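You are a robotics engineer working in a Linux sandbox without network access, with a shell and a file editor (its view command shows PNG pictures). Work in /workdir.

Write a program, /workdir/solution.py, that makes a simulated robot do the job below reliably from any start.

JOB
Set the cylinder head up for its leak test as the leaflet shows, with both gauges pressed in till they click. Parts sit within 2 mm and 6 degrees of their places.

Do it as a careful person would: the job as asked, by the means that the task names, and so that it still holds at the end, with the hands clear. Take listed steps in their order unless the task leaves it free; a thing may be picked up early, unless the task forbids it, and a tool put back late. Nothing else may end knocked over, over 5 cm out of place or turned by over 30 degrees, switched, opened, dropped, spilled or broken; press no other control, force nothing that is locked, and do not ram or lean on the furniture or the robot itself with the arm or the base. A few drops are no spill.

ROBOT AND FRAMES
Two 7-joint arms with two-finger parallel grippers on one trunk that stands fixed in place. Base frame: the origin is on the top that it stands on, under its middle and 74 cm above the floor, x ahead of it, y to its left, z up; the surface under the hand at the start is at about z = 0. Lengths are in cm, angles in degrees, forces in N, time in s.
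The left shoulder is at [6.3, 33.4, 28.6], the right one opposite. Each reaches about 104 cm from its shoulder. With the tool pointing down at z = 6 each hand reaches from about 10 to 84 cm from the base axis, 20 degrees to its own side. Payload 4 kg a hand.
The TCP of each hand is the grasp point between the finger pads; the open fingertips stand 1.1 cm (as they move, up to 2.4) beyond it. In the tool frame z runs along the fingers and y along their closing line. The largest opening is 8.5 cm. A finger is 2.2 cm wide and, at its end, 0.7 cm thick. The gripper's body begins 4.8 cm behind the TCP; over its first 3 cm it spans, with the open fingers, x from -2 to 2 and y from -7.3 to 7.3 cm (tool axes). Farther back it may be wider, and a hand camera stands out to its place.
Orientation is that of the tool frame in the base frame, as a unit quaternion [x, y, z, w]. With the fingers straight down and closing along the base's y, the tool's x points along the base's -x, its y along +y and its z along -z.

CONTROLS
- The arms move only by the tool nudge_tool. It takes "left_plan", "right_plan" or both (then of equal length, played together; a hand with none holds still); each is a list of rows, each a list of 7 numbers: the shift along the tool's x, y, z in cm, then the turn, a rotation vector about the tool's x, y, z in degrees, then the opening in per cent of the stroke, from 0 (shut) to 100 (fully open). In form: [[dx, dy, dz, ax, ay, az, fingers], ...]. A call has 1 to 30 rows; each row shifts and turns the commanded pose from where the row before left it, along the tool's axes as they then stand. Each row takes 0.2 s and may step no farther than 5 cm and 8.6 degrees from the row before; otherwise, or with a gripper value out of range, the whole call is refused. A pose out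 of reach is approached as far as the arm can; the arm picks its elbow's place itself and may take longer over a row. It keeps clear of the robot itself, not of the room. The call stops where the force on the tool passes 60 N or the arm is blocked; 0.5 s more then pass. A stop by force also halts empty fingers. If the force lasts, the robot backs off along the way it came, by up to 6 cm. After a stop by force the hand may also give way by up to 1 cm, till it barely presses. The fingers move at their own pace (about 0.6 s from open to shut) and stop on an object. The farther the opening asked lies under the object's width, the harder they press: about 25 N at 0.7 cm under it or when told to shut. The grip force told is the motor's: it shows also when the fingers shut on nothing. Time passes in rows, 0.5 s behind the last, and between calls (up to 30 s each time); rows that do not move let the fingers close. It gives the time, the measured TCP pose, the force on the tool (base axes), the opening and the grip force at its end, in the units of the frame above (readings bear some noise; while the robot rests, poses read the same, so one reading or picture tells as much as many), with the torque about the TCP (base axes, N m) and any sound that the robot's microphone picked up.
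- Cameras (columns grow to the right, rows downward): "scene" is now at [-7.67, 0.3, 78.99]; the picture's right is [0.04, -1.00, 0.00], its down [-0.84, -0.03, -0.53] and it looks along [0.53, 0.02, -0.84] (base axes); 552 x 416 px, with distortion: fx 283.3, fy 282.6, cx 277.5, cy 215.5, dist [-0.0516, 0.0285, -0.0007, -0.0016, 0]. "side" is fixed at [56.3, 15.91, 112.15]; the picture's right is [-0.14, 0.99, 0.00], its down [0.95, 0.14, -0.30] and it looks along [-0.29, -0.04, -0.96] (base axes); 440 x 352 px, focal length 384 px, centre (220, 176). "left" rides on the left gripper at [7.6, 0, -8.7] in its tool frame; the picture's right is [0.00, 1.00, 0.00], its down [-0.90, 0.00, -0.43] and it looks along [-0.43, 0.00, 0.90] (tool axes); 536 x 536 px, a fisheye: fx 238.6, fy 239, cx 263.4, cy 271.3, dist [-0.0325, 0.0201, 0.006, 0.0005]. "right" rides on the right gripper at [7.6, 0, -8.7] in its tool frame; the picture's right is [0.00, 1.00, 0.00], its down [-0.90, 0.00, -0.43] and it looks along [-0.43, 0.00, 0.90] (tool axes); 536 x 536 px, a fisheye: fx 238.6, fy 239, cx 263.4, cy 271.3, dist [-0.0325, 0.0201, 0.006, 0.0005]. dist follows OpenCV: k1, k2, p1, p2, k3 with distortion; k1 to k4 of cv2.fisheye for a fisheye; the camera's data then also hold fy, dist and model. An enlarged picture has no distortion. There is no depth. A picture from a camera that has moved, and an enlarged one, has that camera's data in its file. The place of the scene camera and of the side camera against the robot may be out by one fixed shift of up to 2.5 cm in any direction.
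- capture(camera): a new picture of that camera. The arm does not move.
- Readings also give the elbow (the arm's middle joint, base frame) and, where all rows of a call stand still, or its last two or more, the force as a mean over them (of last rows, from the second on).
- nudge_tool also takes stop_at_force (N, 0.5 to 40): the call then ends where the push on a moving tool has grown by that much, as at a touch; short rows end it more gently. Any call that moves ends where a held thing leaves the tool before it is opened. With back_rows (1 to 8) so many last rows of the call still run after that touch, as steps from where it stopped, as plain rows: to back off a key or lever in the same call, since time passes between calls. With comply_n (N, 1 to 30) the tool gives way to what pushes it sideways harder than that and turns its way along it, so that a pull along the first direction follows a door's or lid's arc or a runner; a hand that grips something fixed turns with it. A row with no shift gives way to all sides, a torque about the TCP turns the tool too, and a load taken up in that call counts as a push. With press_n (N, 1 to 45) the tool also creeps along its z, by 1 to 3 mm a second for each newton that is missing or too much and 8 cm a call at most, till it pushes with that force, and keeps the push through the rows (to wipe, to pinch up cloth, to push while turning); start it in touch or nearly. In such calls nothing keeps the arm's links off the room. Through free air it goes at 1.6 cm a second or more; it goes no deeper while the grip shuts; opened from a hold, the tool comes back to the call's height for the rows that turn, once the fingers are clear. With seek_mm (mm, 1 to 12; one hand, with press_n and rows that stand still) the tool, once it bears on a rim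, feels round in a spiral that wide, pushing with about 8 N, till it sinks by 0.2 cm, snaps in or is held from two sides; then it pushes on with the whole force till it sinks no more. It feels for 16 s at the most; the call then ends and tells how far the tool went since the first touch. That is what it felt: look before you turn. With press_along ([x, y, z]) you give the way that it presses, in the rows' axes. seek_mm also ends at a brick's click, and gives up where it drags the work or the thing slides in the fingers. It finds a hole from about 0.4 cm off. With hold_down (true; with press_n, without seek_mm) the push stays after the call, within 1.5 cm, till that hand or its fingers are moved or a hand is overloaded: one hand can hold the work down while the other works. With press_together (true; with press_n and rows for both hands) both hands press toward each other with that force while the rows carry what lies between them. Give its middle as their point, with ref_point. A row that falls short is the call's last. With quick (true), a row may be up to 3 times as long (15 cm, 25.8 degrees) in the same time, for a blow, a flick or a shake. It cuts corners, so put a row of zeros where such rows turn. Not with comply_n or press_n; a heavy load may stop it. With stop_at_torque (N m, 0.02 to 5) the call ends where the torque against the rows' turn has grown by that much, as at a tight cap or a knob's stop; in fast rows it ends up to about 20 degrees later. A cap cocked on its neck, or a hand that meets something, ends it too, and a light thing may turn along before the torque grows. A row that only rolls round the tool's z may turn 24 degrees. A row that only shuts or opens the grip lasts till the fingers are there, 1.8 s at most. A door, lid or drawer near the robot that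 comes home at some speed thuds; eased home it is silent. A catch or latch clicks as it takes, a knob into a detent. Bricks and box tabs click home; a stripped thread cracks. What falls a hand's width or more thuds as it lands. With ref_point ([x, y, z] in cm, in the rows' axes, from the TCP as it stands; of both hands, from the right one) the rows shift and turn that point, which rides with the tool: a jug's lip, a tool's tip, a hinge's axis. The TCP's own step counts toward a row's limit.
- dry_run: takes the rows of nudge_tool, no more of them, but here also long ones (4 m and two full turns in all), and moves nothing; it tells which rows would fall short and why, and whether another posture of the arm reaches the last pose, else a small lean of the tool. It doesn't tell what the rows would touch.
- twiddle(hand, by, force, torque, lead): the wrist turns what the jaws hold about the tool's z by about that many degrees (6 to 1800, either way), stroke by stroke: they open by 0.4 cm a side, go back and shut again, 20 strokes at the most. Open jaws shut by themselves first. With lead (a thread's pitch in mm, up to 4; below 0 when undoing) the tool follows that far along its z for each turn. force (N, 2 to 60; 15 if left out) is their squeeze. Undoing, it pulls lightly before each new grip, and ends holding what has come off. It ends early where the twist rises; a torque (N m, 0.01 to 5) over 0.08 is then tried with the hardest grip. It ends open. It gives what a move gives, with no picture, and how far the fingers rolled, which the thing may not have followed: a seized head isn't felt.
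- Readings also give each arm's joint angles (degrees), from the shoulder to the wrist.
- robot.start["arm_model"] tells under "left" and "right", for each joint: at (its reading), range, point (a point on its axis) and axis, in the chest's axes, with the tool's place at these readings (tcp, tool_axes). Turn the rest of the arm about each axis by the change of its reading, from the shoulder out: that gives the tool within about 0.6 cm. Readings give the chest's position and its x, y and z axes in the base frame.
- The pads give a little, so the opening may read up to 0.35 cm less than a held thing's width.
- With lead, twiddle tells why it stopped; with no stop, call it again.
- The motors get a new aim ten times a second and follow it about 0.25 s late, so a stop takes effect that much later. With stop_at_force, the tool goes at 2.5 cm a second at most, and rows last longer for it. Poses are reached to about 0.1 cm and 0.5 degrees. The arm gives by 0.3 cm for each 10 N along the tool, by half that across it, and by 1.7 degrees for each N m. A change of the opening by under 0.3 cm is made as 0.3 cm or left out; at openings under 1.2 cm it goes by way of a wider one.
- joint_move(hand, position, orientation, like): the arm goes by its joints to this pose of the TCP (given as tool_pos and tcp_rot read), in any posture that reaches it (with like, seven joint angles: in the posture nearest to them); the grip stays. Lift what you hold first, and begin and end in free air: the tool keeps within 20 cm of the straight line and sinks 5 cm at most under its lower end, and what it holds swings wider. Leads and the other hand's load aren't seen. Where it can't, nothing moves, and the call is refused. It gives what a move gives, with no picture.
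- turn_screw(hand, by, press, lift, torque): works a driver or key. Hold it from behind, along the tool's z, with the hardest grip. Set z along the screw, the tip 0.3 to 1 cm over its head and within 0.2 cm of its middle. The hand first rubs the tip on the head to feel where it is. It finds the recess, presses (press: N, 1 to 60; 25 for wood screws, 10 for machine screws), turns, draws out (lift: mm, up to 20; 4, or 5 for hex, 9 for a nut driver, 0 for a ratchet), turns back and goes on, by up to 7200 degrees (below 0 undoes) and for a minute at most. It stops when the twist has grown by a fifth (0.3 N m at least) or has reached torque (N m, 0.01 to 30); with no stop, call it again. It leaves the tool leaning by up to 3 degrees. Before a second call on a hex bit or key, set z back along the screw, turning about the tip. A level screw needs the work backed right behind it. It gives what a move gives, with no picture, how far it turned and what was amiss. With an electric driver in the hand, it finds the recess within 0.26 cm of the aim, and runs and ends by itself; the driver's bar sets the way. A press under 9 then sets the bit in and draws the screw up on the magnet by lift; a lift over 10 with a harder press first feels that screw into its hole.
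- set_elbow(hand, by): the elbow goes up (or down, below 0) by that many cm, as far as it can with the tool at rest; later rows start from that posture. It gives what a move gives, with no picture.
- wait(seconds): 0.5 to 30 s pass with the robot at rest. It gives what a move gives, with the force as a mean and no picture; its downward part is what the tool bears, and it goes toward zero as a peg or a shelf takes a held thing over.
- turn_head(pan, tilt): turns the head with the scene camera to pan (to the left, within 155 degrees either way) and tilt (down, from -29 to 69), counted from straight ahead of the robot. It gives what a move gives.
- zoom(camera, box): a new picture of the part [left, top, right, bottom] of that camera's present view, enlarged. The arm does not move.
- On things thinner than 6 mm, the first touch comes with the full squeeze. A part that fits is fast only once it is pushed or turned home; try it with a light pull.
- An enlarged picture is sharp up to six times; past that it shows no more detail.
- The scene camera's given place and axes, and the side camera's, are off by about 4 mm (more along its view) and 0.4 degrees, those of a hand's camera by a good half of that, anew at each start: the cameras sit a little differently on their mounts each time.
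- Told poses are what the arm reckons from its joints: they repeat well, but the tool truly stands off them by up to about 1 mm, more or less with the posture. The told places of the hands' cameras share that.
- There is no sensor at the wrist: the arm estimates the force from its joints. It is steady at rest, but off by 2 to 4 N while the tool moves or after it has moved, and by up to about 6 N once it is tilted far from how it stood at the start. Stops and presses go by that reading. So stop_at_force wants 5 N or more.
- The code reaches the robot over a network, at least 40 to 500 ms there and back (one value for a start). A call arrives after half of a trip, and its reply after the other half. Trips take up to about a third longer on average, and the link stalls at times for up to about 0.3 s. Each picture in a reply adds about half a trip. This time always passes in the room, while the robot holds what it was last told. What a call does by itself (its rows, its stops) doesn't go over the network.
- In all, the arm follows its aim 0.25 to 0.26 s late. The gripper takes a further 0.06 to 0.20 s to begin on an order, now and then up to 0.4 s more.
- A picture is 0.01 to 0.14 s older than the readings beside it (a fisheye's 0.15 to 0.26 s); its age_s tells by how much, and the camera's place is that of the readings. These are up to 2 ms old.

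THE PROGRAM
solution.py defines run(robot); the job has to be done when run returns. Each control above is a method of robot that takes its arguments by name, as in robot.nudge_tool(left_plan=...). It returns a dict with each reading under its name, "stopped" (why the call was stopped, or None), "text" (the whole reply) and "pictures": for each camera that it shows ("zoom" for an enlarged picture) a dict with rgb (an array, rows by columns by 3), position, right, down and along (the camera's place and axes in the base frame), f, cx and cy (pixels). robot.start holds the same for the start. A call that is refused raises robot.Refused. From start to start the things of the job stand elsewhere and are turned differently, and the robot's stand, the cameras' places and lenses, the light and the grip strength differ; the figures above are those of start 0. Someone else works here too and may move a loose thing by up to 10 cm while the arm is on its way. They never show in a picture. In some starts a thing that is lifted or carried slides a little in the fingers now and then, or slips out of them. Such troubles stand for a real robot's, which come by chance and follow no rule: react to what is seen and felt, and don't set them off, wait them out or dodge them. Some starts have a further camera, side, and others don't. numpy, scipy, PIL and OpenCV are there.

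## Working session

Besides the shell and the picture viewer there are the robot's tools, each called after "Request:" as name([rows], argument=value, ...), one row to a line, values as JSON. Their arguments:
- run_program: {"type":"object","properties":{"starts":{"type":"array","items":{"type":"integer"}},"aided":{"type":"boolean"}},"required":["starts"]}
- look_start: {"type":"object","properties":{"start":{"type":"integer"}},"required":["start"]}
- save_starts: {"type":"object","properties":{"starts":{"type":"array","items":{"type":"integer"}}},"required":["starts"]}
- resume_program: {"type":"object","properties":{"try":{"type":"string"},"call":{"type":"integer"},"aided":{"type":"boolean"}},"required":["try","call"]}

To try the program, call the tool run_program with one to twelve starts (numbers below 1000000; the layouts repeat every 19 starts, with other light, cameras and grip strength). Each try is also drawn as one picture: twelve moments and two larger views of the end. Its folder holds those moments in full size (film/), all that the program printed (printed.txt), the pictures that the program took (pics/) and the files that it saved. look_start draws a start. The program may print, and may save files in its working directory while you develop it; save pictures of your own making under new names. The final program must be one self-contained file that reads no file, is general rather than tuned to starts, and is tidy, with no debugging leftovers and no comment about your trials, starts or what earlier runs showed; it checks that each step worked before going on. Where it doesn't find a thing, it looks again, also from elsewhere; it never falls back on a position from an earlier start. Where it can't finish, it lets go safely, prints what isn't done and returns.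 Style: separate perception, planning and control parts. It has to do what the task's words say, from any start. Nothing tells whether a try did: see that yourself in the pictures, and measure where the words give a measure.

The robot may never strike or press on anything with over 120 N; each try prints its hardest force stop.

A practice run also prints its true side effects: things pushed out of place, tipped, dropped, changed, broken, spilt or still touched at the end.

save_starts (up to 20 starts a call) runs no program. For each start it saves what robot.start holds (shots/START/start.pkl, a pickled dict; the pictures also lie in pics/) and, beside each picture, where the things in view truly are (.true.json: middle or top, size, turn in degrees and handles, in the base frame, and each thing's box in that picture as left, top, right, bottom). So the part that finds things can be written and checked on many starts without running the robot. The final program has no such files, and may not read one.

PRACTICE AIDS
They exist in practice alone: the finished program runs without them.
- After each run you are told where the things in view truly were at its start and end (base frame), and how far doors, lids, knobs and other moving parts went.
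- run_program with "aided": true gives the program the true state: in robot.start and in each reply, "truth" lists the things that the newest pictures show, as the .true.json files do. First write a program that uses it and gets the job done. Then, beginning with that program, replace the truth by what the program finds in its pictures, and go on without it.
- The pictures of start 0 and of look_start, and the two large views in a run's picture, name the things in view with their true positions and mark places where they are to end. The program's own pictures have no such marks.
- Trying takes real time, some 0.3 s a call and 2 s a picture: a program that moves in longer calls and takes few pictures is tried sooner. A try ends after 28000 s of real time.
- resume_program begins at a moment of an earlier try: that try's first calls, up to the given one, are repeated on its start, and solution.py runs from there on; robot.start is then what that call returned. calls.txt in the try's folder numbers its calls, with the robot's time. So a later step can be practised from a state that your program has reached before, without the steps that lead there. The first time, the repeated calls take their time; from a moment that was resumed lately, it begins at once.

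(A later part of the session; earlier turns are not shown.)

```bash
cd /workdir && sed -n 1,330p solution.py
```

```text
"""Sets the cylinder head up for its leak test.

The leaflet's order is kept: four intake valves, four exhaust valves, two
dowels, the test plate, two gauges.  Each part is found in the hand cameras'
pictures by fitting its outline, gripped, measured again in the hand against
its place, put in with a guarded move and checked in a last picture.

Lengths are in cm, angles in degrees, forces in N.  A pose is a 4 x 4 matrix.
The file has four parts: geometry and models, perception, planning, control.
"""
import copy
import functools
from dataclasses import dataclass, field, replace

import cv2
import numpy as np
from scipy.spatial.transform import Rotation


# =============================================================================
# Geometry
# =============================================================================

X, Y, Z = np.eye(3)


def dot(a, b):
    return np.einsum("...i,...i->...", a, b)


def norm(v):
    return np.sqrt(dot(v, v))


def largest(v):
    return functools.reduce(np.maximum, np.moveaxis(v, -1, 0))


def unit(v):
    v = np.asarray(v, float)
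    return v / (norm(v)[..., None] + 1e-12)


def angle(a, b):
    return np.degrees(np.arccos(np.clip(dot(unit(a), unit(b)), -1, 1)))


def turn(axis, degrees):
    """Rotation matrices about a unit axis, for one angle or many."""
    return Rotation.from_rotvec(np.radians(degrees)[..., None] * np.asarray(axis, float)).as_matrix()


def rotvec(rotation):
    return Rotation.from_matrix(rotation).as_rotvec(degrees=True)


def pose(place=np.zeros(3), rotation=np.eye(3)):
    """One pose, or a stack of them."""
    place, rotation = np.asarray(place, float), np.asarray(rotation, float)
    matrix = np.zeros(np.broadcast_shapes(place.shape[:-1], rotation.shape[:-2]) + (4, 4))
    matrix[..., :3, :3], matrix[..., :3, 3], matrix[..., 3, 3] = rotation, place, 1
    return matrix


def small_pose(six):
    """The pose for a shift and a rotation vector."""
    return pose(six[..., :3], Rotation.from_rotvec(six[..., 3:], degrees=True).as_matrix())


def inverse(matrix):
    back = np.swapaxes(matrix[..., :3, :3], -1, -2)
    return pose(-(back @ matrix[..., :3, 3:])[..., 0], back)


def carry(matrix, points):
    """Points moved by a pose; a stack of poses gives a stack of point sets."""
    shift = matrix[:3, 3] if matrix.ndim == 2 else matrix[..., None, :3, 3]
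    return np.asarray(points, float) @ np.swapaxes(matrix[..., :3, :3], -1, -2).copy() + shift


def shifted(matrix, shift):
    return pose(matrix[..., :3, 3] + shift, matrix[..., :3, :3])


def frame(z, towards_x=(0.8, 0.6, 0.01)):
    """A rotation whose z is given and whose x lies as near to towards_x as it can."""
    z = unit(z)
    y = unit(np.cross(z, towards_x))
    return np.stack([np.cross(y, z), y, z], -1)


def least_turn(start, end):
    """The smallest rotation that takes one direction to another."""
    return turn(unit(np.cross(start, end)), angle(start, end))


def between(a, b, share):
    turned = Rotation.from_rotvec(share * rotvec(a[:3, :3].T @ b[:3, :3]), degrees=True)
    return pose(a[:3, 3] + share * (b[:3, 3] - a[:3, 3]), a[:3, :3] @ turned.as_matrix())


def gap(a, b):
    """How far two poses are apart, as a length and an angle."""
    return norm(a[:3, 3] - b[:3, 3]), norm(rotvec(a[:3, :3].T @ b[:3, :3]))


def spread(low, high, step):
    return np.linspace(low, high, max(2, int(np.ceil(abs(high - low) / step)) + 1))


def grid(*axes):
    return np.stack(np.meshgrid(*axes, indexing="ij"), -1).reshape(-1, len(axes))


def circle(middle, radius):
    return middle + radius * turn(Z, np.arange(0, 360, 30)) @ X


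def slab(start, way, low, high):
    """Where a line enters and leaves the space between two bounds."""
    way = np.where(np.abs(way) < 1e-9, 1e-9, way)
    a, b = (low - start) / way, (high - start) / way
    return np.minimum(a, b), np.maximum(a, b)


@dataclass
class Box:
    """A box between two corners that are given in the frame of a pose."""
    low: tuple
    high: tuple
    where: np.ndarray = field(default_factory=pose)

    def at(self, where):
        return type(self)(self.low, self.high, where @ self.where)

    def grown(self, by):
        return type(self)(np.subtract(self.low, by), np.add(self.high, by), self.where)

    def bounds(self):
        """The middle and half sides of an upright box around it."""
        half = np.abs(self.where[:3, :3]) @ np.subtract(self.high, self.low) / 2
        return carry(self.where, np.add(self.low, self.high) / 2), half

    def edges(self):
        """The ends of its twelve edges, in its own frame."""
        corners = grid(*zip(self.low, self.high))
        return [(corners[i], corners[i + step]) for step in (1, 2, 4) for i in range(8) if not i & step]

    def excess(self, local):
        return np.maximum(self.low - local, local - self.high)

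    def passage(self, start, way):
        enter, leave = slab(start, way, self.low, self.high)
        return largest(enter), -largest(-leave)

    def distance(self, points):
        over = self.excess(carry(inverse(self.where), points))
        return norm(np.maximum(over, 0)) + np.minimum(largest(over), 0)

    def hides(self, points, eye):
        """Whether the line of sight from the eye to each point passes through it."""
        back = inverse(self.where)
        start = carry(back, eye)
        enter, leave = self.passage(start, carry(back, points) - start)
        return (enter < leave) & (enter < 1) & (leave > 0)

    def skin(self, step):
        """Points on its surface."""
        points = grid(*[spread(a, b, step) for a, b in zip(self.low, self.high)])
        outer = (np.isclose(points, self.low) | np.isclose(points, self.high)).any(1)
        return carry(self.where, points[outer])


class Cylinder(Box):
    """The cylinder along z that fills a box centred on that axis."""

    def excess(self, local):
        z = local[..., 2]
        return np.stack([norm(local[..., :2]) - self.high[0], np.maximum(self.low[2] - z, z - self.high[2])], -1)

    def passage(self, start, way):
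        place, run = start[..., :2], way[..., :2]
        square = dot(run, run) + 1e-12
        middle = -dot(place, run) / square
        half = np.sqrt(np.maximum(middle ** 2 - (dot(place, place) - self.high[0] ** 2) / square, 0))
        enter, leave = slab(start[..., 2], way[..., 2], self.low[2], self.high[2])
        return np.maximum(enter, middle - half), np.minimum(leave, middle + half)

    def skin(self, step):
        radius = self.high[0]
        a, z = grid(spread(0, 2 * np.pi, min(step / radius, 1.6))[1:], spread(self.low[2], self.high[2], step)).T
        return carry(self.where, np.stack([radius * np.cos(a), radius * np.sin(a), z], -1))


def cylinder(radius, low, high, where=pose()):
    return Cylinder((-radius, -radius, low), (radius, radius, high), where)


def block(half_x, half_y, low, high, where=pose()):
    return Box((-half_x, -half_y, low), (half_x, half_y, high), where)


def clearance(points, solids, enough=5.0):
    """Each point's distance from the nearest solid, counted up to `enough`."""
    flat = points.reshape(-1, 3)
    nearest, columns = np.full(len(flat), float(enough)), flat.T.copy()
    for solid in solids:
        middle, half = solid.bounds()
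        near = np.flatnonzero(np.abs(columns[2] - middle[2]) < half[2] + enough)
        for i in (1, 0):
            near = near[np.abs(columns[i, near] - middle[i]) < half[i] + enough]
        if len(near):
            nearest[near] = np.minimum(nearest[near], solid.distance(flat[near]))
    return nearest.reshape(points.shape[:-1])


def hidden(points, eye, solids):
    result = np.zeros(points.shape[:-1], bool)
    for solid in solids:
        result |= solid.hides(points, eye)
    return result


# =============================================================================
# Models: the shapes of the job's things and of the robot's hand
# =============================================================================
# A shape has solids, for collisions and for what it hides, and an outline:
# points on its edges, each with a tangent, a polarity (1: brighter to the left
# of the tangent as seen from above, -1: darker, 0: either) and a group.  A shape
# counts as seen only where each of its groups is.

def ring(x, y, z, radius, polarity, count, group=0):
    a = np.linspace(0, 2 * np.pi, count, endpoint=False)
    c, s, one = np.cos(a), np.sin(a), np.ones(count)
    return np.stack([x + radius * c, y + radius * s, z * one, -s, c, 0 * one, polarity * one, group * one], 1)


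def line(a, b, polarity, count, group=0):
    points = np.linspace(a, b, count + 2)[1:-1]
    return np.hstack([points, np.tile([*unit(np.subtract(b, a)), polarity, group], (count, 1))])


def polygon(corners, polarity, step, groups):
    sides = zip(corners, np.roll(corners, -1, 0), groups)
    return np.vstack([line(a, b, polarity, int(norm(np.subtract(b, a)) / step), group) for a, b, group in sides])


def rectangle(half_x, half_y, z, polarity, step, groups=(0, 0, 0, 0)):
    return polygon([(half_x * i, half_y * j, z) for i, j in ((1, -1), (1, 1), (-1, 1), (-1, -1))],
                   polarity, step, groups)


class Rigid:
    """A shape whose edges are the same from wherever it is seen."""

    def __init__(self, name, solids, edges, covers=(), middle=0.0):
        self.name, self.solids, self.covers, self.middle = name, solids, covers, middle * Z
        self.edges = np.vstack(edges)
        self.groups = np.unique(self.edges[:, 7])

    def outline(self, eyes, every=1):
        """Points, tangents, polarity, group and visibility as seen from each eye (N x 1 x 3)."""
        edges = self.edges[::every]
        points = np.broadcast_to(edges[:, :3], (len(eyes), len(edges), 3))
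        return points, edges[:, 3:6], edges[:, 6], edges[:, 7], ~hidden(points, eyes, self.covers)


class Turned:
    """A shape turned about its z, which rises from the end that goes in first.

    rims: (radius, z, slopes of the two faces that meet there, polarity, count, group);
    a slope is the angle of the face's normal above the level.
    flanks: (radius, z, radius, z, count, group), cones whose sides show against the background.
    """

    def __init__(self, name, sections, rims, flanks):
        self.name, self.sections = name, sections
        self.solids = [cylinder(*section) for section in sections]
        self.radius, _, self.length = sections[-1]
        self.covers = [self.solids[-1].grown(-0.14)]
        self.middle = self.length / 2 * Z
        self.rims = np.array([(r, z, low, high, polarity, group, a) for r, z, low, high, polarity, count, group in rims
                              for a in np.linspace(0, 2 * np.pi, count, endpoint=False)])
        self.flanks = np.array([(r, z, (r0 - r1) / (z1 - z0), group, side) for r0, z0, r1, z1, count, group in flanks
                                for side in (1, -1) for r, z in np.linspace((r0, z0), (r1, z1), count)])
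        self.groups = np.union1d(self.rims[:, 5], self.flanks[:, 3])

    def outline(self, eyes, every=1):
        away, height, bearing = norm(eyes[..., :2]), eyes[..., 2], np.arctan2(eyes[..., 1], eyes[..., 0])

        r, z, low, high, polarity, rim_group, a = self.rims[::every].T
        c, s, one = np.cos(a + bearing), np.sin(a + bearing), np.ones_like(away)
        rim_points, rim_tangents = np.stack([r * c, r * s, z * one], -1), np.stack([-s, c, 0 * c], -1)
        facing = [np.cos(slope) * (away * np.cos(a) - r) + np.sin(slope) * (height - z) > 0
                  for slope in np.radians([low, high])]

        r, z, taper, flank_group, side = self.flanks[::every].T
        cosine = (r - taper * (height - z)) / (away + 1e-9)
        a = bearing + side * np.arccos(np.clip(cosine, -1, 1))
        c, s = np.cos(a), np.sin(a)
        flank_points = np.stack([r * c, r * s, z * one], -1)
        flank_tangents = np.stack([-taper * c, -taper * s, np.ones_like(c)], -1)

        points = np.concatenate([rim_points, flank_points], 1)
        visible = np.concatenate([facing[0] | facing[1], np.abs(cosine) < 0.9], 1)
        return (points, np.concatenate([rim_tangents, flank_tangents], 1), np.r_[polarity, 0 * r],
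                np.r_[rim_group, flank_group], visible & ~hidden(points, eyes, self.covers))


def valve(name, radius):
    return Turned(name, [(0.28, 0, 8.8), (0.7, 7.8, 8.8), (radius, 8.4, 8.8)],
                  rims=[(radius, 8.79, 0, 90, 0, 40, 1), (radius, 8.5, -90, 0, 0, 24, 1),
                        (0.25, 0.02, -90, -5, 0, 12, 2)],
                  flanks=[(0.265, 0.5, 0.265, 3.4, 12, 2), (0.265, 3.7, 0.265, 6.8, 12, 0)])


INTAKE, EXHAUST = valve("intake valve", 1.6), valve("exhaust valve", 1.35)

TWIN = {INTAKE: EXHAUST, EXHAUST: INTAKE}

DOWEL = Turned("dowel", [(0.58, 0, 2.6)],
               rims=[(0.45, 2.6, 45, 90, 0, 20, 0), (0.58, 2.47, 0, 45, 0, 20, 0),
                     (0.45, 0.0, -90, -45, 0, 20, 0), (0.58, 0.13, -45, 0, 0, 20, 0)],
               flanks=[(0.58, 0.3, 0.58, 2.3, 12, 1)])

GAUGE = Turned("gauge", [(0.48, 0, 1.4), (0.85, 1.4, 2.4), (2.1, 2.4, 4.6)],
               rims=[(1.85, 4.61, 85, 90, 1, 40, 0), (2.08, 4.4, 0, 45, 0, 32, 0),
                     (2.08, 2.6, -45, 0, 0, 32, 1), (0.47, 0.1, -45, 0, 0, 8, 1)],
               flanks=[(2.08, 2.8, 2.08, 4.2, 8, 1), (0.47, 0.2, 0.47, 1.2, 5, 1)])
```

```bash
cd /workdir && grep -n -i "start [0-9]\|trial\|earlier run\|debug\|TODO\|practice\|pickle\|imwrite\|np.save" solution.py | head; echo ---; grep -n "print(" solution.py; cp solution.py tmp/solution_029.py
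```

```text
---
2201:                print(f"Setback: {trouble} just over its place")
2212:            print("Setback:", trouble)
2235:        print("Not done: " + ", ".join(undone) if undone else "The head is set up for its leak test.")
```

Request:
run_program(starts=[456,457,458,459,460,461])

```text
start 456: the program ran to its end; ended at 1507 s after 713 calls; force stops 0; side effects: none; picture: runs/029_start456/film.png
truly, at the start (base frame, cm): intake valve middle [26.7, 40.7, 0.9], turned -180.0 degrees; intake valve middle [37.0, 36.6, 4.8], turned -90.0 degrees; intake valve middle [25.3, 32.0, 0.9], turned -135.0 degrees; intake valve middle [35.4, 21.7, 2.5], turned -110.0 degrees; exhaust valve middle [37.0, 41.8, 4.8], turned -90.0 degrees; exhaust valve middle [31.0, 36.6, 4.8], turned -90.0 degrees; exhaust valve middle [42.5, 33.4, 0.8], turned 175.0 degrees; exhaust valve middle [31.0, 26.2, 4.8], turned -90.0 degrees; deck dowel middle [29.1, -22.8, 1.7], turned -45.0 degrees; deck dowel middle [35.1, -11.7, 1.3], turned 124.0 degrees; test plate middle [47.0, -23.4, 3.6], turned -168.0 degrees; vacuum gauge middle [29.4, -29.4, 2.7], turned -87.0 degrees; vacuum gauge middle [25.2, -41.3, 2.3], turned -4.0 degrees; test head middle [32.5, 5.0, 5.3], turned -90.0 degrees; leak test leaflet middle [60.3, 10.2, 13.3], turned -92.0 degrees; valve board middle [34.0, 34.0, 1.7], turned -90.0 degrees
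truly, at the end (base frame, cm): intake valve middle [34.6, 12.6, 6.0], turned -38.0 degrees; intake valve middle [34.5, -2.6, 6.0], turned -167.0 degrees; intake valve middle [34.5, 8.4, 6.0], turned -108.0 degrees; intake valve middle [34.6, 1.5, 6.0], turned 111.0 degrees; exhaust valve middle [30.4, 8.4, 6.0], turned -146.0 degrees; exhaust valve middle [30.4, 1.6, 6.0], turned -158.0 degrees; exhaust valve middle [30.5, 12.5, 6.0], turned -55.0 degrees; exhaust valve middle [30.4, -2.6, 6.0], turned -139.0 degrees; deck dowel middle [36.5, -6.4, 10.9], turned -16.0 degrees; deck dowel middle [28.5, 16.4, 10.9], turned 146.0 degrees; test plate middle [32.5, 5.0, 12.9], turned -90.0 degrees; vacuum gauge middle [32.5, -1.2, 14.1], turned -56.0 degrees; vacuum gauge middle [32.5, 11.2, 14.1], turned 147.0 degrees
Setback: the left arm did not arrive: stopped (left hand): the held thing left the tool; the commanded pose is now the measured one
Setback: the intake valve slipped out
The head is set up for its leak test.

start 457: the program ran to its end; ended at 1174 s after 627 calls; force stops 0; side effects: none; picture: runs/029_start457/film.png
truly, at the start (base frame, cm): intake valve middle [23.0, 52.4, 4.8], turned -87.0 degrees; intake valve middle [29.2, 47.5, 4.8], turned -87.0 degrees; intake valve middle [23.5, 42.0, 4.8], turned -87.0 degrees; intake valve middle [33.9, 36.9, 2.6], turned 174.0 degrees; exhaust valve middle [28.9, 52.7, 4.8], turned -87.0 degrees; exhaust valve middle [23.2, 47.2, 4.8], turned -87.0 degrees; exhaust valve middle [29.5, 42.3, 4.8], turned -87.0 degrees; exhaust valve middle [18.1, 35.0, 4.4], turned 55.0 degrees; deck dowel middle [24.9, -1.6, 1.3], turned 161.0 degrees; deck dowel middle [28.0, -15.4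, 1.7], turned -81.0 degrees; test plate middle [42.8, -29.1, 3.7], turned -82.0 degrees; vacuum gauge middle [29.0, -21.8, 2.7], turned -81.0 degrees; vacuum gauge middle [30.2, -29.2, 2.7], turned -81.0 degrees; test head middle [27.5, 15.0, 5.3], turned -90.0 degrees; leak test leaflet middle [56.3, 21.5, 13.3], turned -92.0 degrees; gauge board middle [35.8, -19.8, 0.7], turned -81.0 degrees
truly, at the end (base frame, cm): intake valve middle [29.6, 7.4, 6.0], turned 168.0 degrees; intake valve middle [29.6, 11.5, 6.0], turned -157.0 degrees; intake valve middle [29.6, 18.4, 6.0], turned -74.0 degrees; intake valve middle [29.6, 22.6, 6.0], turned -111.0 degrees; exhaust valve middle [25.5, 7.4, 6.0], turned 177.0 degrees; exhaust valve middle [25.5, 11.5, 6.0], turned -143.0 degrees; exhaust valve middle [25.5, 18.5, 6.0], turned -109.0 degrees; exhaust valve middle [25.5, 22.6, 6.0], turned 16.0 degrees; deck dowel middle [23.5, 26.4, 10.9], turned 80.0 degrees; deck dowel middle [31.5, 3.6, 10.9], turned -75.0 degrees; test plate middle [27.5, 15.0, 12.9], turned -90.0 degrees; vacuum gauge middle [27.5, 8.8, 14.1], turned -52.0 degrees; vacuum gauge middle [27.5, 21.2, 14.1], turned 28.0 degrees
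The head is set up for its leak test.

start 458: the program ran to its end; ended at 1265 s after 575 calls; force stops 0; side effects: none; picture: runs/029_start458/film.png
truly, at the start (base frame, cm): intake valve middle [22.9, 49.6, 3.4], turned 6.0 degrees; intake valve middle [30.6, 39.5, 4.8], turned -103.0 degrees; intake valve middle [23.6, 35.8, 4.8], turned -103.0 degrees; intake valve middle [28.2, 29.4, 4.8], turned -103.0 degrees; exhaust valve middle [31.2, 50.6, 0.8], turned -143.0 degrees; exhaust valve middle [24.8, 40.9, 4.8], turned -103.0 degrees; exhaust valve middle [29.4, 34.5, 4.8], turned -103.0 degrees; exhaust valve middle [22.4, 30.8, 4.8], turned -103.0 degrees; deck dowel middle [19.6, -36.4, 1.3], turned 30.0 degrees; deck dowel middle [43.2, -17.6, 1.3], turned -166.0 degrees; test plate middle [35.1, -19.7, 3.7], turned -89.0 degrees; vacuum gauge middle [24.1, -20.8, 2.7], turned -89.0 degrees; vacuum gauge middle [24.2, -28.3, 2.7], turned -89.0 degrees; test head middle [27.5, 10.0, 5.3], turned -90.0 degrees; leak test leaflet middle [56.5, 20.2, 13.3], turned -89.0 degrees; valve board middle [27.1, 37.7, 1.7], turned -103.0 degrees
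truly, at the end (base frame, cm): intake valve middle [29.6, 17.5, 6.0], turned -93.0 degrees; intake valve middle [29.5, 2.4, 6.0], turned -174.0 degrees; intake valve middle [29.6, 13.4, 6.0], turned -145.0 degrees; intake valve middle [29.5, 6.6, 6.0], turned -143.0 degrees; exhaust valve middle [25.4, 17.5, 6.0], turned -7.0 degrees; exhaust valve middle [25.4, 6.5, 6.0], turned -147.0 degrees; exhaust valve middle [25.4, 2.4, 6.0], turned -173.0 degrees; exhaust valve middle [25.5, 13.4, 6.0], turned -125.0 degrees; deck dowel middle [23.5, 21.4, 10.9], turned -140.0 degrees; deck dowel middle [31.5, -1.4, 10.9], turned -135.0 degrees; test plate middle [27.5, 10.0, 12.9], turned -90.0 degrees; vacuum gauge middle [27.5, 3.8, 14.1], turned -87.0 degrees; vacuum gauge middle [27.5, 16.2, 14.1], turned 43.0 degrees
The head is set up for its leak test.

start 459: the program ran to its end; ended at 1155 s after 603 calls; force stops 0; side effects: none; picture: runs/029_start459/film.png
truly, at the start (base frame, cm): intake valve middle [21.6, 44.7, 4.4], turned 168.0 degrees; intake valve middle [16.8, 25.9, 0.9], turned -4.0 degrees; intake valve middle [21.0, 31.4, 4.8], turned -90.0 degrees; intake valve middle [27.0, 26.2, 4.8], turned -90.0 degrees; exhaust valve middle [27.0, 41.8, 4.8], turned -90.0 degrees; exhaust valve middle [21.0, 36.6, 4.8], turned -90.0 degrees; exhaust valve middle [27.0, 31.4, 4.8], turned -90.0 degrees; exhaust valve middle [21.0, 26.2, 4.8], turned -90.0 degrees; deck dowel middle [19.7, -18.6, 1.7], turned -97.0 degrees; deck dowel middle [19.1, -23.1, 1.7], turned -97.0 degrees; test plate middle [29.8, -37.2, 3.7], turned 71.0 degrees; vacuum gauge middle [18.3, -29.5, 2.7], turned -97.0 degrees; vacuum gauge middle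 [17.4, -37.0, 2.7], turned -97.0 degrees; leak test leaflet middle [50.6, 9.6, 13.3], turned -85.0 degrees; test head middle [22.5, 5.0, 5.3], turned -90.0 degrees; valve board middle [24.0, 34.0, 1.7], turned -90.0 degrees
truly, at the end (base frame, cm): intake valve middle [24.6, 8.5, 6.0], turned 125.0 degrees; intake valve middle [24.6, 12.5, 6.0], turned -162.0 degrees; intake valve middle [24.6, -2.6, 6.0], turned -150.0 degrees; intake valve middle [24.6, 1.5, 6.0], turned -106.0 degrees; exhaust valve middle [20.5, -2.6, 6.0], turned 163.0 degrees; exhaust valve middle [20.5, 1.6, 6.0], turned -98.0 degrees; exhaust valve middle [20.5, 8.5, 6.0], turned -145.0 degrees; exhaust valve middle [20.4, 12.5, 6.0], turned -97.0 degrees; deck dowel middle [26.5, -6.4, 10.9], turned -126.0 degrees; deck dowel middle [18.5, 16.4, 10.9], turned -147.0 degrees; test plate middle [22.5, 4.9, 12.9], turned 90.0 degrees; vacuum gauge middle [22.5, -1.3, 14.1], turned -109.0 degrees; vacuum gauge middle [22.5, 11.1, 14.1], turned -125.0 degrees
The head is set up for its leak test.

start 460: the program ran to its end; ended at 1169 s after 637 calls; force stops 0; side effects: none; picture: runs/029_start460/film.png
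truly, at the start (base frame, cm): intake valve middle [20.2, 35.3, 0.9], turned 179.0 degrees; intake valve middle [30.6, 31.4, 4.8], turned -95.0 degrees; intake valve middle [24.2, 26.7, 4.8], turned -95.0 degrees; intake valve middle [29.7, 21.0, 4.8], turned -95.0 degrees; exhaust valve middle [31.1, 36.5, 4.8], turned -95.0 degrees; exhaust valve middle [24.6, 31.9, 4.8], turned -95.0 degrees; exhaust valve middle [30.2, 26.2, 4.8], turned -95.0 degrees; exhaust valve middle [19.3, 19.9, 0.8], turned 27.0 degrees; deck dowel middle [21.9, -23.9, 1.7], turned -88.0 degrees; deck dowel middle [22.1, -28.4, 1.7], turned -88.0 degrees; test plate middle [41.2, -34.5, 3.5], turned 103.0 degrees; vacuum gauge middle [22.2, -34.9, 2.7], turned -88.0 degrees; vacuum gauge middle [22.4, -42.4, 2.7], turned -88.0 degrees; leak test leaflet middle [55.0, 7.4, 13.3], turned -94.0 degrees; valve board middle [27.4, 29.0, 1.7], turned -95.0 degrees; test head middle [27.5, 0.0, 5.3], turned -90.0 degrees
truly, at the end (base frame, cm): intake valve middle [29.6, 7.6, 6.0], turned -94.0 degrees; intake valve middle [29.6, 3.4, 6.0], turned -143.0 degrees; intake valve middle [29.6, -3.4, 6.0], turned -156.0 degrees; intake valve middle [29.6, -7.6, 6.0], turned -119.0 degrees; exhaust valve middle [25.5, 3.4, 6.0], turned -146.0 degrees; exhaust valve middle [25.5, -3.4, 6.0], turned -91.0 degrees; exhaust valve middle [25.5, -7.5, 6.0], turned 176.0 degrees; exhaust valve middle [25.4, 7.5, 6.0], turned -7.0 degrees; deck dowel middle [31.5, -11.4, 10.9], turned -74.0 degrees; deck dowel middle [23.5, 11.4, 10.9], turned -146.0 degrees; test plate middle [27.6, 0.1, 12.9], turned 90.0 degrees; vacuum gauge middle [27.6, 6.3, 14.1], turned -116.0 degrees; vacuum gauge middle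 [27.6, -6.1, 14.1], turned -51.0 degrees
The head is set up for its leak test.

start 461: the program ran to its end; ended at 1413 s after 672 calls; force stops 0; side effects: none; picture: runs/029_start461/film.png
truly, at the start (base frame, cm): intake valve middle [26.9, 47.4, 0.9], turned -50.0 degrees; intake valve middle [37.0, 36.6, 4.8], turned -90.0 degrees; intake valve middle [31.0, 31.4, 4.8], turned -90.0 degrees; intake valve middle [34.0, 23.3, 4.4], turned -100.0 degrees; exhaust valve middle [39.3, 52.1, 0.8], turned -143.0 degrees; exhaust valve middle [26.2, 38.9, 0.8], turned -163.0 degrees; exhaust valve middle [37.0, 31.4, 4.8], turned -90.0 degrees; exhaust valve middle [14.5, 22.3, 0.8], turned -100.0 degrees; deck dowel middle [31.0, -11.6, 1.3], turned -144.0 degrees; deck dowel middle [29.5, -21.0, 1.7], turned -90.0 degrees; test plate middle [48.0, -28.2, 3.6], turned -48.0 degrees; vacuum gauge middle [29.5, -27.5, 2.7], turned -90.0 degrees; vacuum gauge middle [24.7, -39.6, 2.3], turned 118.0 degrees; test head middle [32.5, 5.0, 5.3], turned -90.0 degrees; gauge board middle [36.5, -26.5, 0.7], turned -90.0 degrees; leak test leaflet middle [61.4, 13.7, 13.3], turned -87.0 degrees
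truly, at the end (base frame, cm): intake valve middle [34.5, 12.6, 6.0], turned -150.0 degrees; intake valve middle [34.6, 1.5, 6.0], turned -148.0 degrees; intake valve middle [34.5, -2.6, 6.0], turned -136.0 degrees; intake valve middle [34.5, 8.5, 6.0], turned -128.0 degrees; exhaust valve middle [30.5, 8.5, 6.0], turned -100.0 degrees; exhaust valve middle [30.4, 1.6, 6.0], turned 95.0 degrees; exhaust valve middle [30.5, -2.6, 6.0], turned -159.0 degrees; exhaust valve middle [30.5, 12.6, 6.0], turned 16.0 degrees; deck dowel middle [28.5, 16.4, 10.9], turned -124.0 degrees; deck dowel middle [36.5, -6.4, 10.9], turned -78.0 degrees; test plate middle [32.5, 5.1, 12.9], turned 90.0 degrees; vacuum gauge middle [32.5, -1.1, 14.1], turned -95.0 degrees; vacuum gauge middle [32.5, 11.3, 14.1], turned 116.0 degrees
The head is set up for its leak test.
```

View /workdir/runs/029_start459/film.png

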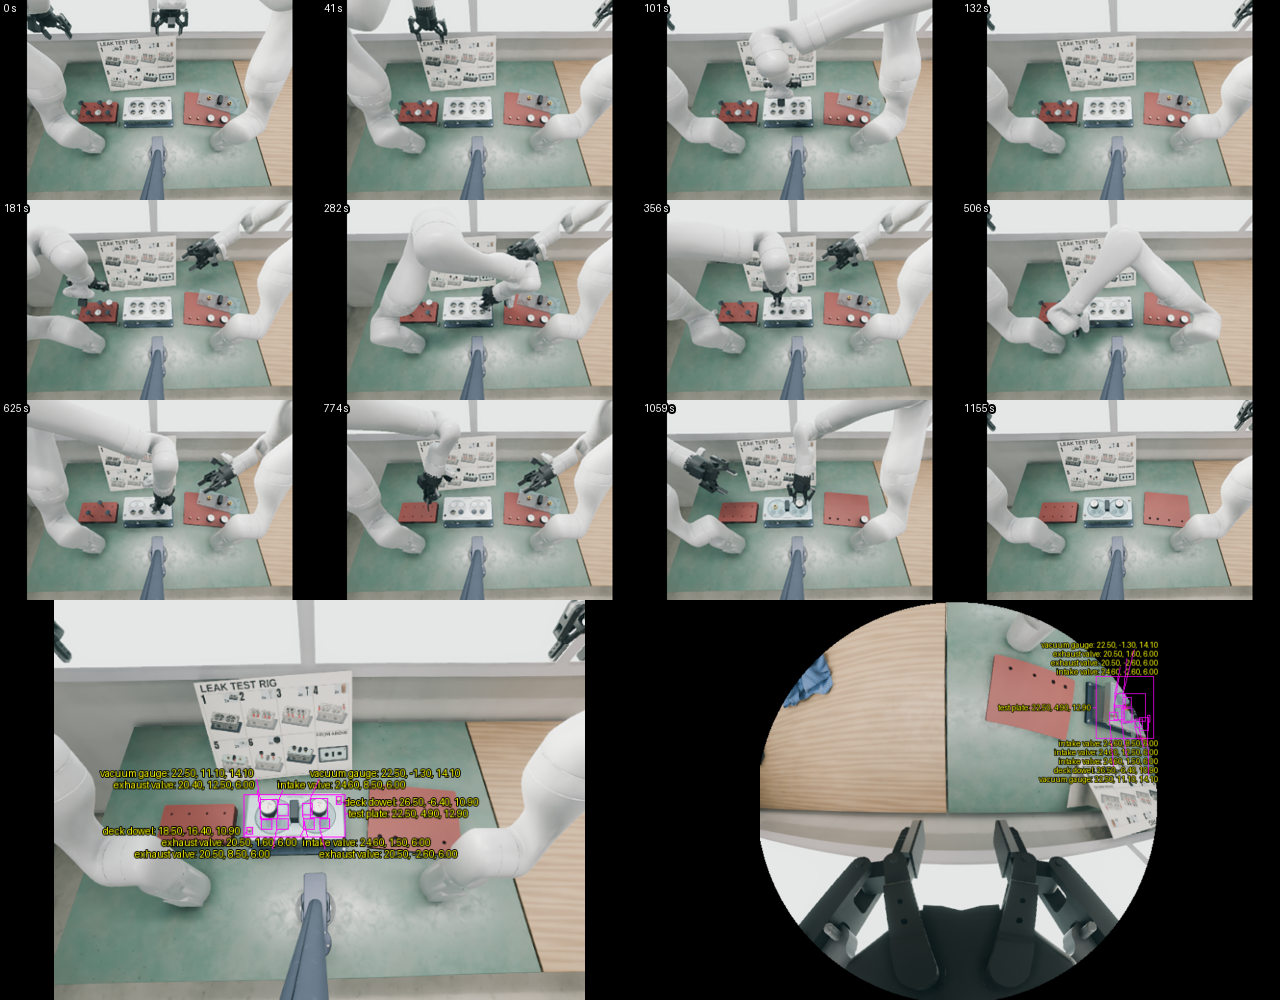

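```bash
cd /workdir && ls runs/029_start459 && grep -c -i "snap" runs/029_start4*/calls.txt; ls tmp/*leaf* 2>/dev/null; ls *.png | head -50
```

```text
calls.txt
film
film.png
pics
printed.txt
solution.py
runs/029_start456/calls.txt:0
runs/029_start457/calls.txt:0
runs/029_start458/calls.txt:0
runs/029_start459/calls.txt:0
runs/029_start460/calls.txt:0
runs/029_start461/calls.txt:0ls: cannot access '*.png': No such file or directory
```

Request:
run_program(starts=[462,463,464,465,466,467,468])

```text
start 462: the program ran to its end; ended at 1136 s after 609 calls; force stops 0; side effects: none; picture: runs/030_start462/film.png
truly, at the start (base frame, cm): intake valve middle [27.2, 49.2, 4.8], turned -101.0 degrees; intake valve middle [37.3, 43.8, 2.5], turned -73.0 degrees; intake valve middle [25.2, 39.0, 4.8], turned -101.0 degrees; intake valve middle [30.6, 28.8, 3.1], turned -16.0 degrees; exhaust valve middle [37.3, 49.3, 0.8], turned -158.0 degrees; exhaust valve middle [26.2, 44.1, 4.8], turned -101.0 degrees; exhaust valve middle [34.3, 37.4, 4.4], turned 29.0 degrees; exhaust valve middle [24.2, 33.8, 4.8], turned -101.0 degrees; deck dowel middle [32.1, -36.3, 1.3], turned -93.0 degrees; deck dowel middle [34.8, -6.5, 1.3], turned -177.0 degrees; test plate middle [35.5, -21.5, 3.7], turned -90.0 degrees; vacuum gauge middle [24.5, -22.5, 2.7], turned -90.0 degrees; vacuum gauge middle [19.9, -33.5, 2.3], turned -127.0 degrees; test head middle [27.5, 10.0, 5.3], turned -90.0 degrees; leak test leaflet middle [55.5, 20.5, 13.3], turned -85.0 degrees; valve board middle [28.6, 40.9, 1.7], turned -101.0 degrees
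truly, at the end (base frame, cm): intake valve middle [29.6, 2.4, 6.0], turned 155.0 degrees; intake valve middle [29.6, 17.5, 6.0], turned 35.0 degrees; intake valve middle [29.6, 6.6, 6.0], turned -145.0 degrees; intake valve middle [29.5, 13.5, 6.0], turned 100.0 degrees; exhaust valve middle [25.5, 17.5, 6.0], turned -42.0 degrees; exhaust valve middle [25.5, 2.5, 6.0], turned 165.0 degrees; exhaust valve middle [25.5, 13.5, 6.0], turned -41.0 degrees; exhaust valve middle [25.5, 6.5, 6.0], turned -177.0 degrees; deck dowel middle [31.5, -1.4, 10.9], turned -34.0 degrees; deck dowel middle [23.5, 21.4, 10.9], turned -147.0 degrees; test plate middle [27.5, 10.1, 12.9], turned -90.0 degrees; vacuum gauge middle [27.5, 3.9, 14.1], turned -67.0 degrees; vacuum gauge middle [27.5, 16.3, 14.1], turned -8.0 degrees; valve board middle [28.6, 40.9, 1.7], turned -101.0 degrees
The head is set up for its leak test.

start 463: the program ran to its end; ended at 1282 s after 755 calls; force stops 0; side effects: none; picture: runs/030_start463/film.png
truly, at the start (base frame, cm): intake valve middle [30.0, 38.3, 3.4], turned -123.0 degrees; intake valve middle [34.5, 29.2, 4.8], turned -96.0 degrees; intake valve middle [28.1, 24.6, 4.8], turned -96.0 degrees; intake valve middle [33.5, 18.8, 4.8], turned -96.0 degrees; exhaust valve middle [34.3, 40.6, 0.8], turned 37.0 degrees; exhaust valve middle [28.6, 29.8, 4.8], turned -96.0 degrees; exhaust valve middle [34.0, 24.0, 4.8], turned -96.0 degrees; exhaust valve middle [27.6, 19.4, 4.8], turned -96.0 degrees; deck dowel middle [23.0, -19.7, 1.7], turned -90.0 degrees; deck dowel middle [22.9, -24.2, 1.7], turned -90.0 degrees; test plate middle [42.2, -32.9, 3.4], turned 85.0 degrees; vacuum gauge middle [22.9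, -30.7, 2.7], turned -90.0 degrees; vacuum gauge middle [23.3, -44.6, 2.3], turned -14.0 degrees; test head middle [27.5, 0.0, 5.3], turned -90.0 degrees; leak test leaflet middle [55.6, 5.5, 13.3], turned -88.0 degrees; valve board middle [31.3, 26.9, 1.7], turned -96.0 degrees
truly, at the end (base frame, cm): intake valve middle [29.6, 7.5, 6.0], turned -132.0 degrees; intake valve middle [29.5, 3.4, 6.0], turned -137.0 degrees; intake valve middle [29.6, -3.5, 6.0], turned -134.0 degrees; intake valve middle [29.6, -7.6, 6.0], turned -135.0 degrees; exhaust valve middle [25.4, 7.6, 6.0], turned 173.0 degrees; exhaust valve middle [25.5, 3.4, 6.0], turned -144.0 degrees; exhaust valve middle [25.4, -3.5, 6.0], turned -145.0 degrees; exhaust valve middle [25.4, -7.5, 6.0], turned -128.0 degrees; deck dowel middle [23.5, 11.4, 10.9], turned -142.0 degrees; deck dowel middle [31.5, -11.4, 10.9], turned -76.0 degrees; test plate middle [27.4, 0.1, 12.9], turned 90.0 degrees; vacuum gauge middle [27.4, -6.1, 14.1], turned -25.0 degrees; vacuum gauge middle [27.4, 6.3, 14.1], turned 165.0 degrees
The head is set up for its leak test.

start 464: the program ran to its end; ended at 1179 s after 592 calls; force stops 0; side effects: none; picture: runs/030_start464/film.png
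truly, at the start (base frame, cm): intake valve middle [27.2, 37.9, 4.8], turned -94.0 degrees; intake valve middle [32.9, 32.3, 4.8], turned -94.0 degrees; intake valve middle [26.6, 27.5, 4.8], turned -94.0 degrees; intake valve middle [32.3, 21.9, 4.8], turned -94.0 degrees; exhaust valve middle [33.2, 37.5, 4.8], turned -94.0 degrees; exhaust valve middle [26.9, 32.7, 4.8], turned -94.0 degrees; exhaust valve middle [32.6, 27.1, 4.8], turned -94.0 degrees; exhaust valve middle [26.3, 22.3, 4.8], turned -94.0 degrees; deck dowel middle [23.3, -22.1, 1.7], turned -89.0 degrees; deck dowel middle [23.3, -26.6, 1.7], turned -89.0 degrees; test plate middle [38.9, -33.7, 3.7], turned -60.0 degrees; vacuum gauge middle [23.4, -33.1, 2.7], turned -89.0 degrees; vacuum gauge middle [20.9, -46.3, 2.3], turned -19.0 degrees; test head middle [27.5, 0.0, 5.3], turned -90.0 degrees; leak test leaflet middle [56.4, 4.3, 13.3], turned -89.0 degrees; valve board middle [29.8, 29.9, 1.7], turned -94.0 degrees
truly, at the end (base frame, cm): intake valve middle [29.6, 3.4, 6.0], turned -150.0 degrees; intake valve middle [29.5, 7.6, 6.0], turned -141.0 degrees; intake valve middle [29.5, -7.5, 6.0], turned -177.0 degrees; intake valve middle [29.6, -3.4, 6.0], turned -125.0 degrees; exhaust valve middle [25.5, 7.6, 6.0], turned -151.0 degrees; exhaust valve middle [25.5, -3.4, 6.0], turned -138.0 degrees; exhaust valve middle [25.5, 3.4, 6.0], turned -129.0 degrees; exhaust valve middle [25.5, -7.6, 6.0], turned -130.0 degrees; deck dowel middle [31.5, -11.4, 10.9], turned -120.0 degrees; deck dowel middle [23.5, 11.4, 10.9], turned -118.0 degrees; test plate middle [27.5, 0.0, 12.9], turned 90.0 degrees; vacuum gauge middle [27.6, -6.2, 14.1], turned -110.0 degrees; vacuum gauge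 middle [27.5, 6.2, 14.1], turned 11.0 degrees
The head is set up for its leak test.

start 465: the program ran to its end; ended at 1831 s after 876 calls; force stops 0; side effects: none; picture: runs/030_start465/film.png
truly, at the start (base frame, cm): intake valve middle [24.4, 38.5, 4.8], turned -86.0 degrees; intake valve middle [30.7, 33.7, 4.8], turned -86.0 degrees; intake valve middle [25.0, 28.2, 4.8], turned -86.0 degrees; intake valve middle [21.2, 22.9, 0.9], turned 1.0 degrees; exhaust valve middle [34.0, 40.6, 0.8], turned 14.0 degrees; exhaust valve middle [24.7, 33.3, 4.8], turned -86.0 degrees; exhaust valve middle [31.4, 17.0, 0.8], turned -96.0 degrees; exhaust valve middle [38.1, 20.3, 0.8], turned 170.0 degrees; deck dowel middle [23.4, -23.6, 1.7], turned -95.0 degrees; deck dowel middle [23.0, -28.1, 1.7], turned -95.0 degrees; test plate middle [39.7, -37.4, 3.7], turned -146.0 degrees; vacuum gauge middle [22.5, -34.5, 2.7], turned -95.0 degrees; vacuum gauge middle [21.8, -42.0, 2.7], turned -95.0 degrees; leak test leaflet middle [55.7, 4.3, 13.3], turned -87.0 degrees; test head middle [27.5, 0.0, 5.3], turned -90.0 degrees; valve board middle [27.9, 30.9, 1.7], turned -86.0 degrees
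truly, at the end (base frame, cm): intake valve middle [29.6, 3.5, 6.0], turned -157.0 degrees; intake valve middle [29.6, -7.6, 6.0], turned -151.0 degrees; intake valve middle [29.6, -3.5, 6.0], turned -163.0 degrees; intake valve middle [29.6, 7.6, 6.0], turned -21.0 degrees; exhaust valve middle [25.4, 7.5, 6.0], turned -18.0 degrees; exhaust valve middle [25.5, -7.5, 6.0], turned -136.0 degrees; exhaust valve middle [25.5, 3.5, 6.0], turned -43.0 degrees; exhaust valve middle [25.5, -3.4, 6.0], turned -88.0 degrees; deck dowel middle [23.5, 11.4, 10.9], turned -75.0 degrees; deck dowel middle [31.5, -11.4, 10.9], turned -64.0 degrees; test plate middle [27.5, 0.0, 12.9], turned -90.0 degrees; vacuum gauge middle [27.5, -6.2, 14.1], turned -125.0 degrees; vacuum gauge middle [27.5, 6.2, 14.1], turned 44.0 degrees
Setback: the exhaust valve slipped out
Setback: the right arm did not arrive: stopped (right hand): the held thing left the tool; the commanded pose is now the measured one
Setback: the dowel slipped out
The head is set up for its leak test.

start 466: the program ran to its end; ended at 1419 s after 716 calls; force stops 0; side effects: none; picture: runs/030_start466/film.png
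truly, at the start (base frame, cm): intake valve middle [30.5, 39.7, 4.4], turned 44.0 degrees; intake valve middle [32.0, 31.6, 4.8], turned -90.0 degrees; intake valve middle [26.0, 26.4, 4.8], turned -90.0 degrees; intake valve middle [32.0, 21.2, 4.8], turned -90.0 degrees; exhaust valve middle [21.9, 35.5, 0.8], turned -172.0 degrees; exhaust valve middle [26.0, 31.6, 4.8], turned -90.0 degrees; exhaust valve middle [36.7, 28.7, 2.5], turned -135.0 degrees; exhaust valve middle [27.2, 17.7, 3.4], turned -19.0 degrees; deck dowel middle [25.2, -46.0, 1.3], turned -84.0 degrees; deck dowel middle [24.0, -16.8, 1.3], turned -147.0 degrees; test plate middle [35.5, -31.5, 3.7], turned -90.0 degrees; vacuum gauge middle [24.5, -32.5, 2.7], turned -90.0 degrees; vacuum gauge middle [24.5, -40.0, 2.7], turned -90.0 degrees; valve board middle [29.0, 29.0, 1.7], turned -90.0 degrees; leak test leaflet middle [55.2, 5.9, 13.3], turned -89.0 degrees; test head middle [27.5, 0.0, 5.3], turned -90.0 degrees
truly, at the end (base frame, cm): intake valve middle [29.5, 7.6, 6.0], turned -16.0 degrees; intake valve middle [29.5, -3.4, 6.0], turned -144.0 degrees; intake valve middle [29.5, -7.5, 6.0], turned -160.0 degrees; intake valve middle [29.6, 3.5, 6.0], turned -114.0 degrees; exhaust valve middle [25.4, 7.5, 6.0], turned -39.0 degrees; exhaust valve middle [25.4, -7.6, 6.0], turned -135.0 degrees; exhaust valve middle [25.5, 3.5, 6.0], turned -23.0 degrees; exhaust valve middle [25.4, -3.5, 6.0], turned -136.0 degrees; deck dowel middle [23.5, 11.4, 10.9], turned 10.0 degrees; deck dowel middle [31.5, -11.4, 10.9], turned -146.0 degrees; test plate middle [27.5, 0.1, 12.9], turned -90.0 degrees; vacuum gauge middle [27.5, -6.1, 14.1], turned -95.0 degrees; vacuum gauge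 middle [27.5, 6.3, 14.1], turned 50.0 degrees
Setback: the dowel does not go in
The head is set up for its leak test.

start 467: the program ran to its end; ended at 1238 s after 689 calls; force stops 0; side effects: none; picture: runs/030_start467/film.png
truly, at the start (base frame, cm): intake valve middle [21.0, 41.8, 4.8], turned -90.0 degrees; intake valve middle [27.0, 36.6, 4.8], turned -90.0 degrees; intake valve middle [15.7, 28.9, 0.9], turned 26.0 degrees; intake valve middle [31.8, 26.8, 2.6], turned -141.0 degrees; exhaust valve middle [27.0, 41.8, 4.8], turned -90.0 degrees; exhaust valve middle [21.0, 36.6, 4.8], turned -90.0 degrees; exhaust valve middle [27.0, 31.4, 4.8], turned -90.0 degrees; exhaust valve middle [15.0, 32.1, 2.1], turned 140.0 degrees; deck dowel middle [18.4, -17.4, 1.7], turned -92.0 degrees; deck dowel middle [25.6, -11.6, 1.3], turned 55.0 degrees; test plate middle [32.4, -37.7, 3.7], turned -62.0 degrees; vacuum gauge middle [17.9, -28.3, 2.7], turned -92.0 degrees; vacuum gauge middle [16.2, -41.4, 2.3], turned 136.0 degrees; leak test leaflet middle [50.7, 16.8, 13.3], turned -91.0 degrees; test head middle [22.5, 5.0, 5.3], turned -90.0 degrees; valve board middle [24.0, 34.0, 1.7], turned -90.0 degrees
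truly, at the end (base frame, cm): intake valve middle [24.5, 1.6, 6.0], turned -136.0 degrees; intake valve middle [24.6, -2.5, 6.0], turned -164.0 degrees; intake valve middle [24.5, 12.5, 6.0], turned 106.0 degrees; intake valve middle [24.5, 8.4, 6.0], turned -48.0 degrees; exhaust valve middle [20.4, 8.5, 6.0], turned -178.0 degrees; exhaust valve middle [20.4, 1.5, 6.0], turned -128.0 degrees; exhaust valve middle [20.5, -2.5, 6.0], turned -125.0 degrees; exhaust valve middle [20.5, 12.5, 6.0], turned -166.0 degrees; deck dowel middle [26.5, -6.4, 10.9], turned -95.0 degrees; deck dowel middle [18.5, 16.4, 10.9], turned 101.0 degrees; test plate middle [22.5, 5.0, 12.9], turned 90.0 degrees; vacuum gauge middle [22.5, -1.2, 14.1], turned -94.0 degrees; vacuum gauge middle [22.6, 11.2, 14.1], turned 122.0 degrees
The head is set up for its leak test.

start 468: the program ran to its end; ended at 1602 s after 799 calls; force stops 0; side effects: none; picture: runs/030_start468/film.png
truly, at the start (base frame, cm): intake valve middle [20.9, 41.5, 4.8], turned -90.0 degrees; intake valve middle [26.9, 36.3, 4.8], turned -90.0 degrees; intake valve middle [13.6, 31.8, 0.9], turned -108.0 degrees; intake valve middle [30.4, 26.6, 3.4], turned -142.0 degrees; exhaust valve middle [24.7, 47.6, 0.8], turned 55.0 degrees; exhaust valve middle [13.7, 38.1, 0.8], turned 28.0 degrees; exhaust valve middle [26.8, 31.1, 4.8], turned -90.0 degrees; exhaust valve middle [20.8, 25.9, 4.8], turned -90.0 degrees; deck dowel middle [20.7, -18.7, 1.7], turned -93.0 degrees; deck dowel middle [22.1, -11.5, 1.3], turned 57.0 degrees; test plate middle [31.2, -29.2, 3.7], turned -93.0 degrees; vacuum gauge middle [20.1, -29.7, 2.7], turned -93.0 degrees; vacuum gauge middle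 [19.7, -37.1, 2.7], turned -93.0 degrees; gauge board middle [27.2, -29.0, 0.7], turned -93.0 degrees; valve board middle [23.9, 33.7, 1.7], turned -90.0 degrees
truly, at the end (base frame, cm): intake valve middle [24.6, 1.6, 6.0], turned -121.0 degrees; intake valve middle [24.6, -2.6, 6.0], turned -164.0 degrees; intake valve middle [24.6, 12.6, 6.0], turned -4.0 degrees; intake valve middle [24.6, 8.5, 6.0], turned -93.0 degrees; exhaust valve middle [20.4, 8.4, 6.0], turned -178.0 degrees; exhaust valve middle [20.4, 1.6, 6.0], turned 43.0 degrees; exhaust valve middle [20.4, -2.5, 6.0], turned -74.0 degrees; exhaust valve middle [20.4, 12.6, 6.0], turned -23.0 degrees; deck dowel middle [26.5, -6.4, 10.9], turned -104.0 degrees; deck dowel middle [18.5, 16.4, 10.9], turned 102.0 degrees; test plate middle [22.4, 4.9, 12.9], turned -90.0 degrees; vacuum gauge middle [22.4, -1.3, 14.1], turned -100.0 degrees; vacuum gauge middle [22.4, 11.1, 14.1], turned -133.0 degrees
Setback: the intake valve was not gripped
The head is set up for its leak test.
```

```bash
cd /workdir && grep -n -i "snap\|click" solution.py; tail -5 runs/029_start459/calls.txt
```

```text
1519:        self.robot, self.readings, self.clicks = robot, dict(robot.start), 0
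1533:        self.clicks += any(sound in str(reply.get("heard")) for sound in ("snap", "click"))
2089:        self.done, self.doubt, self.unchecked, self.clicks = [], None, None, 0
2166:            clicked = place.shape is not GAUGE or self.body.clicks > self.clicks or attempt > 1
2167:            if seen.pose[2, 3] < home[2, 3] + (0.3 if attempt else 0.18) and clicked:
2195:            part, self.clicks = worker.part, self.body.clicks
599 1145.5 s wait
600 1149.1 s joint_move
601 1152.6 s joint_move
602 1153.8 s wait
603 1155.0 s wait
```

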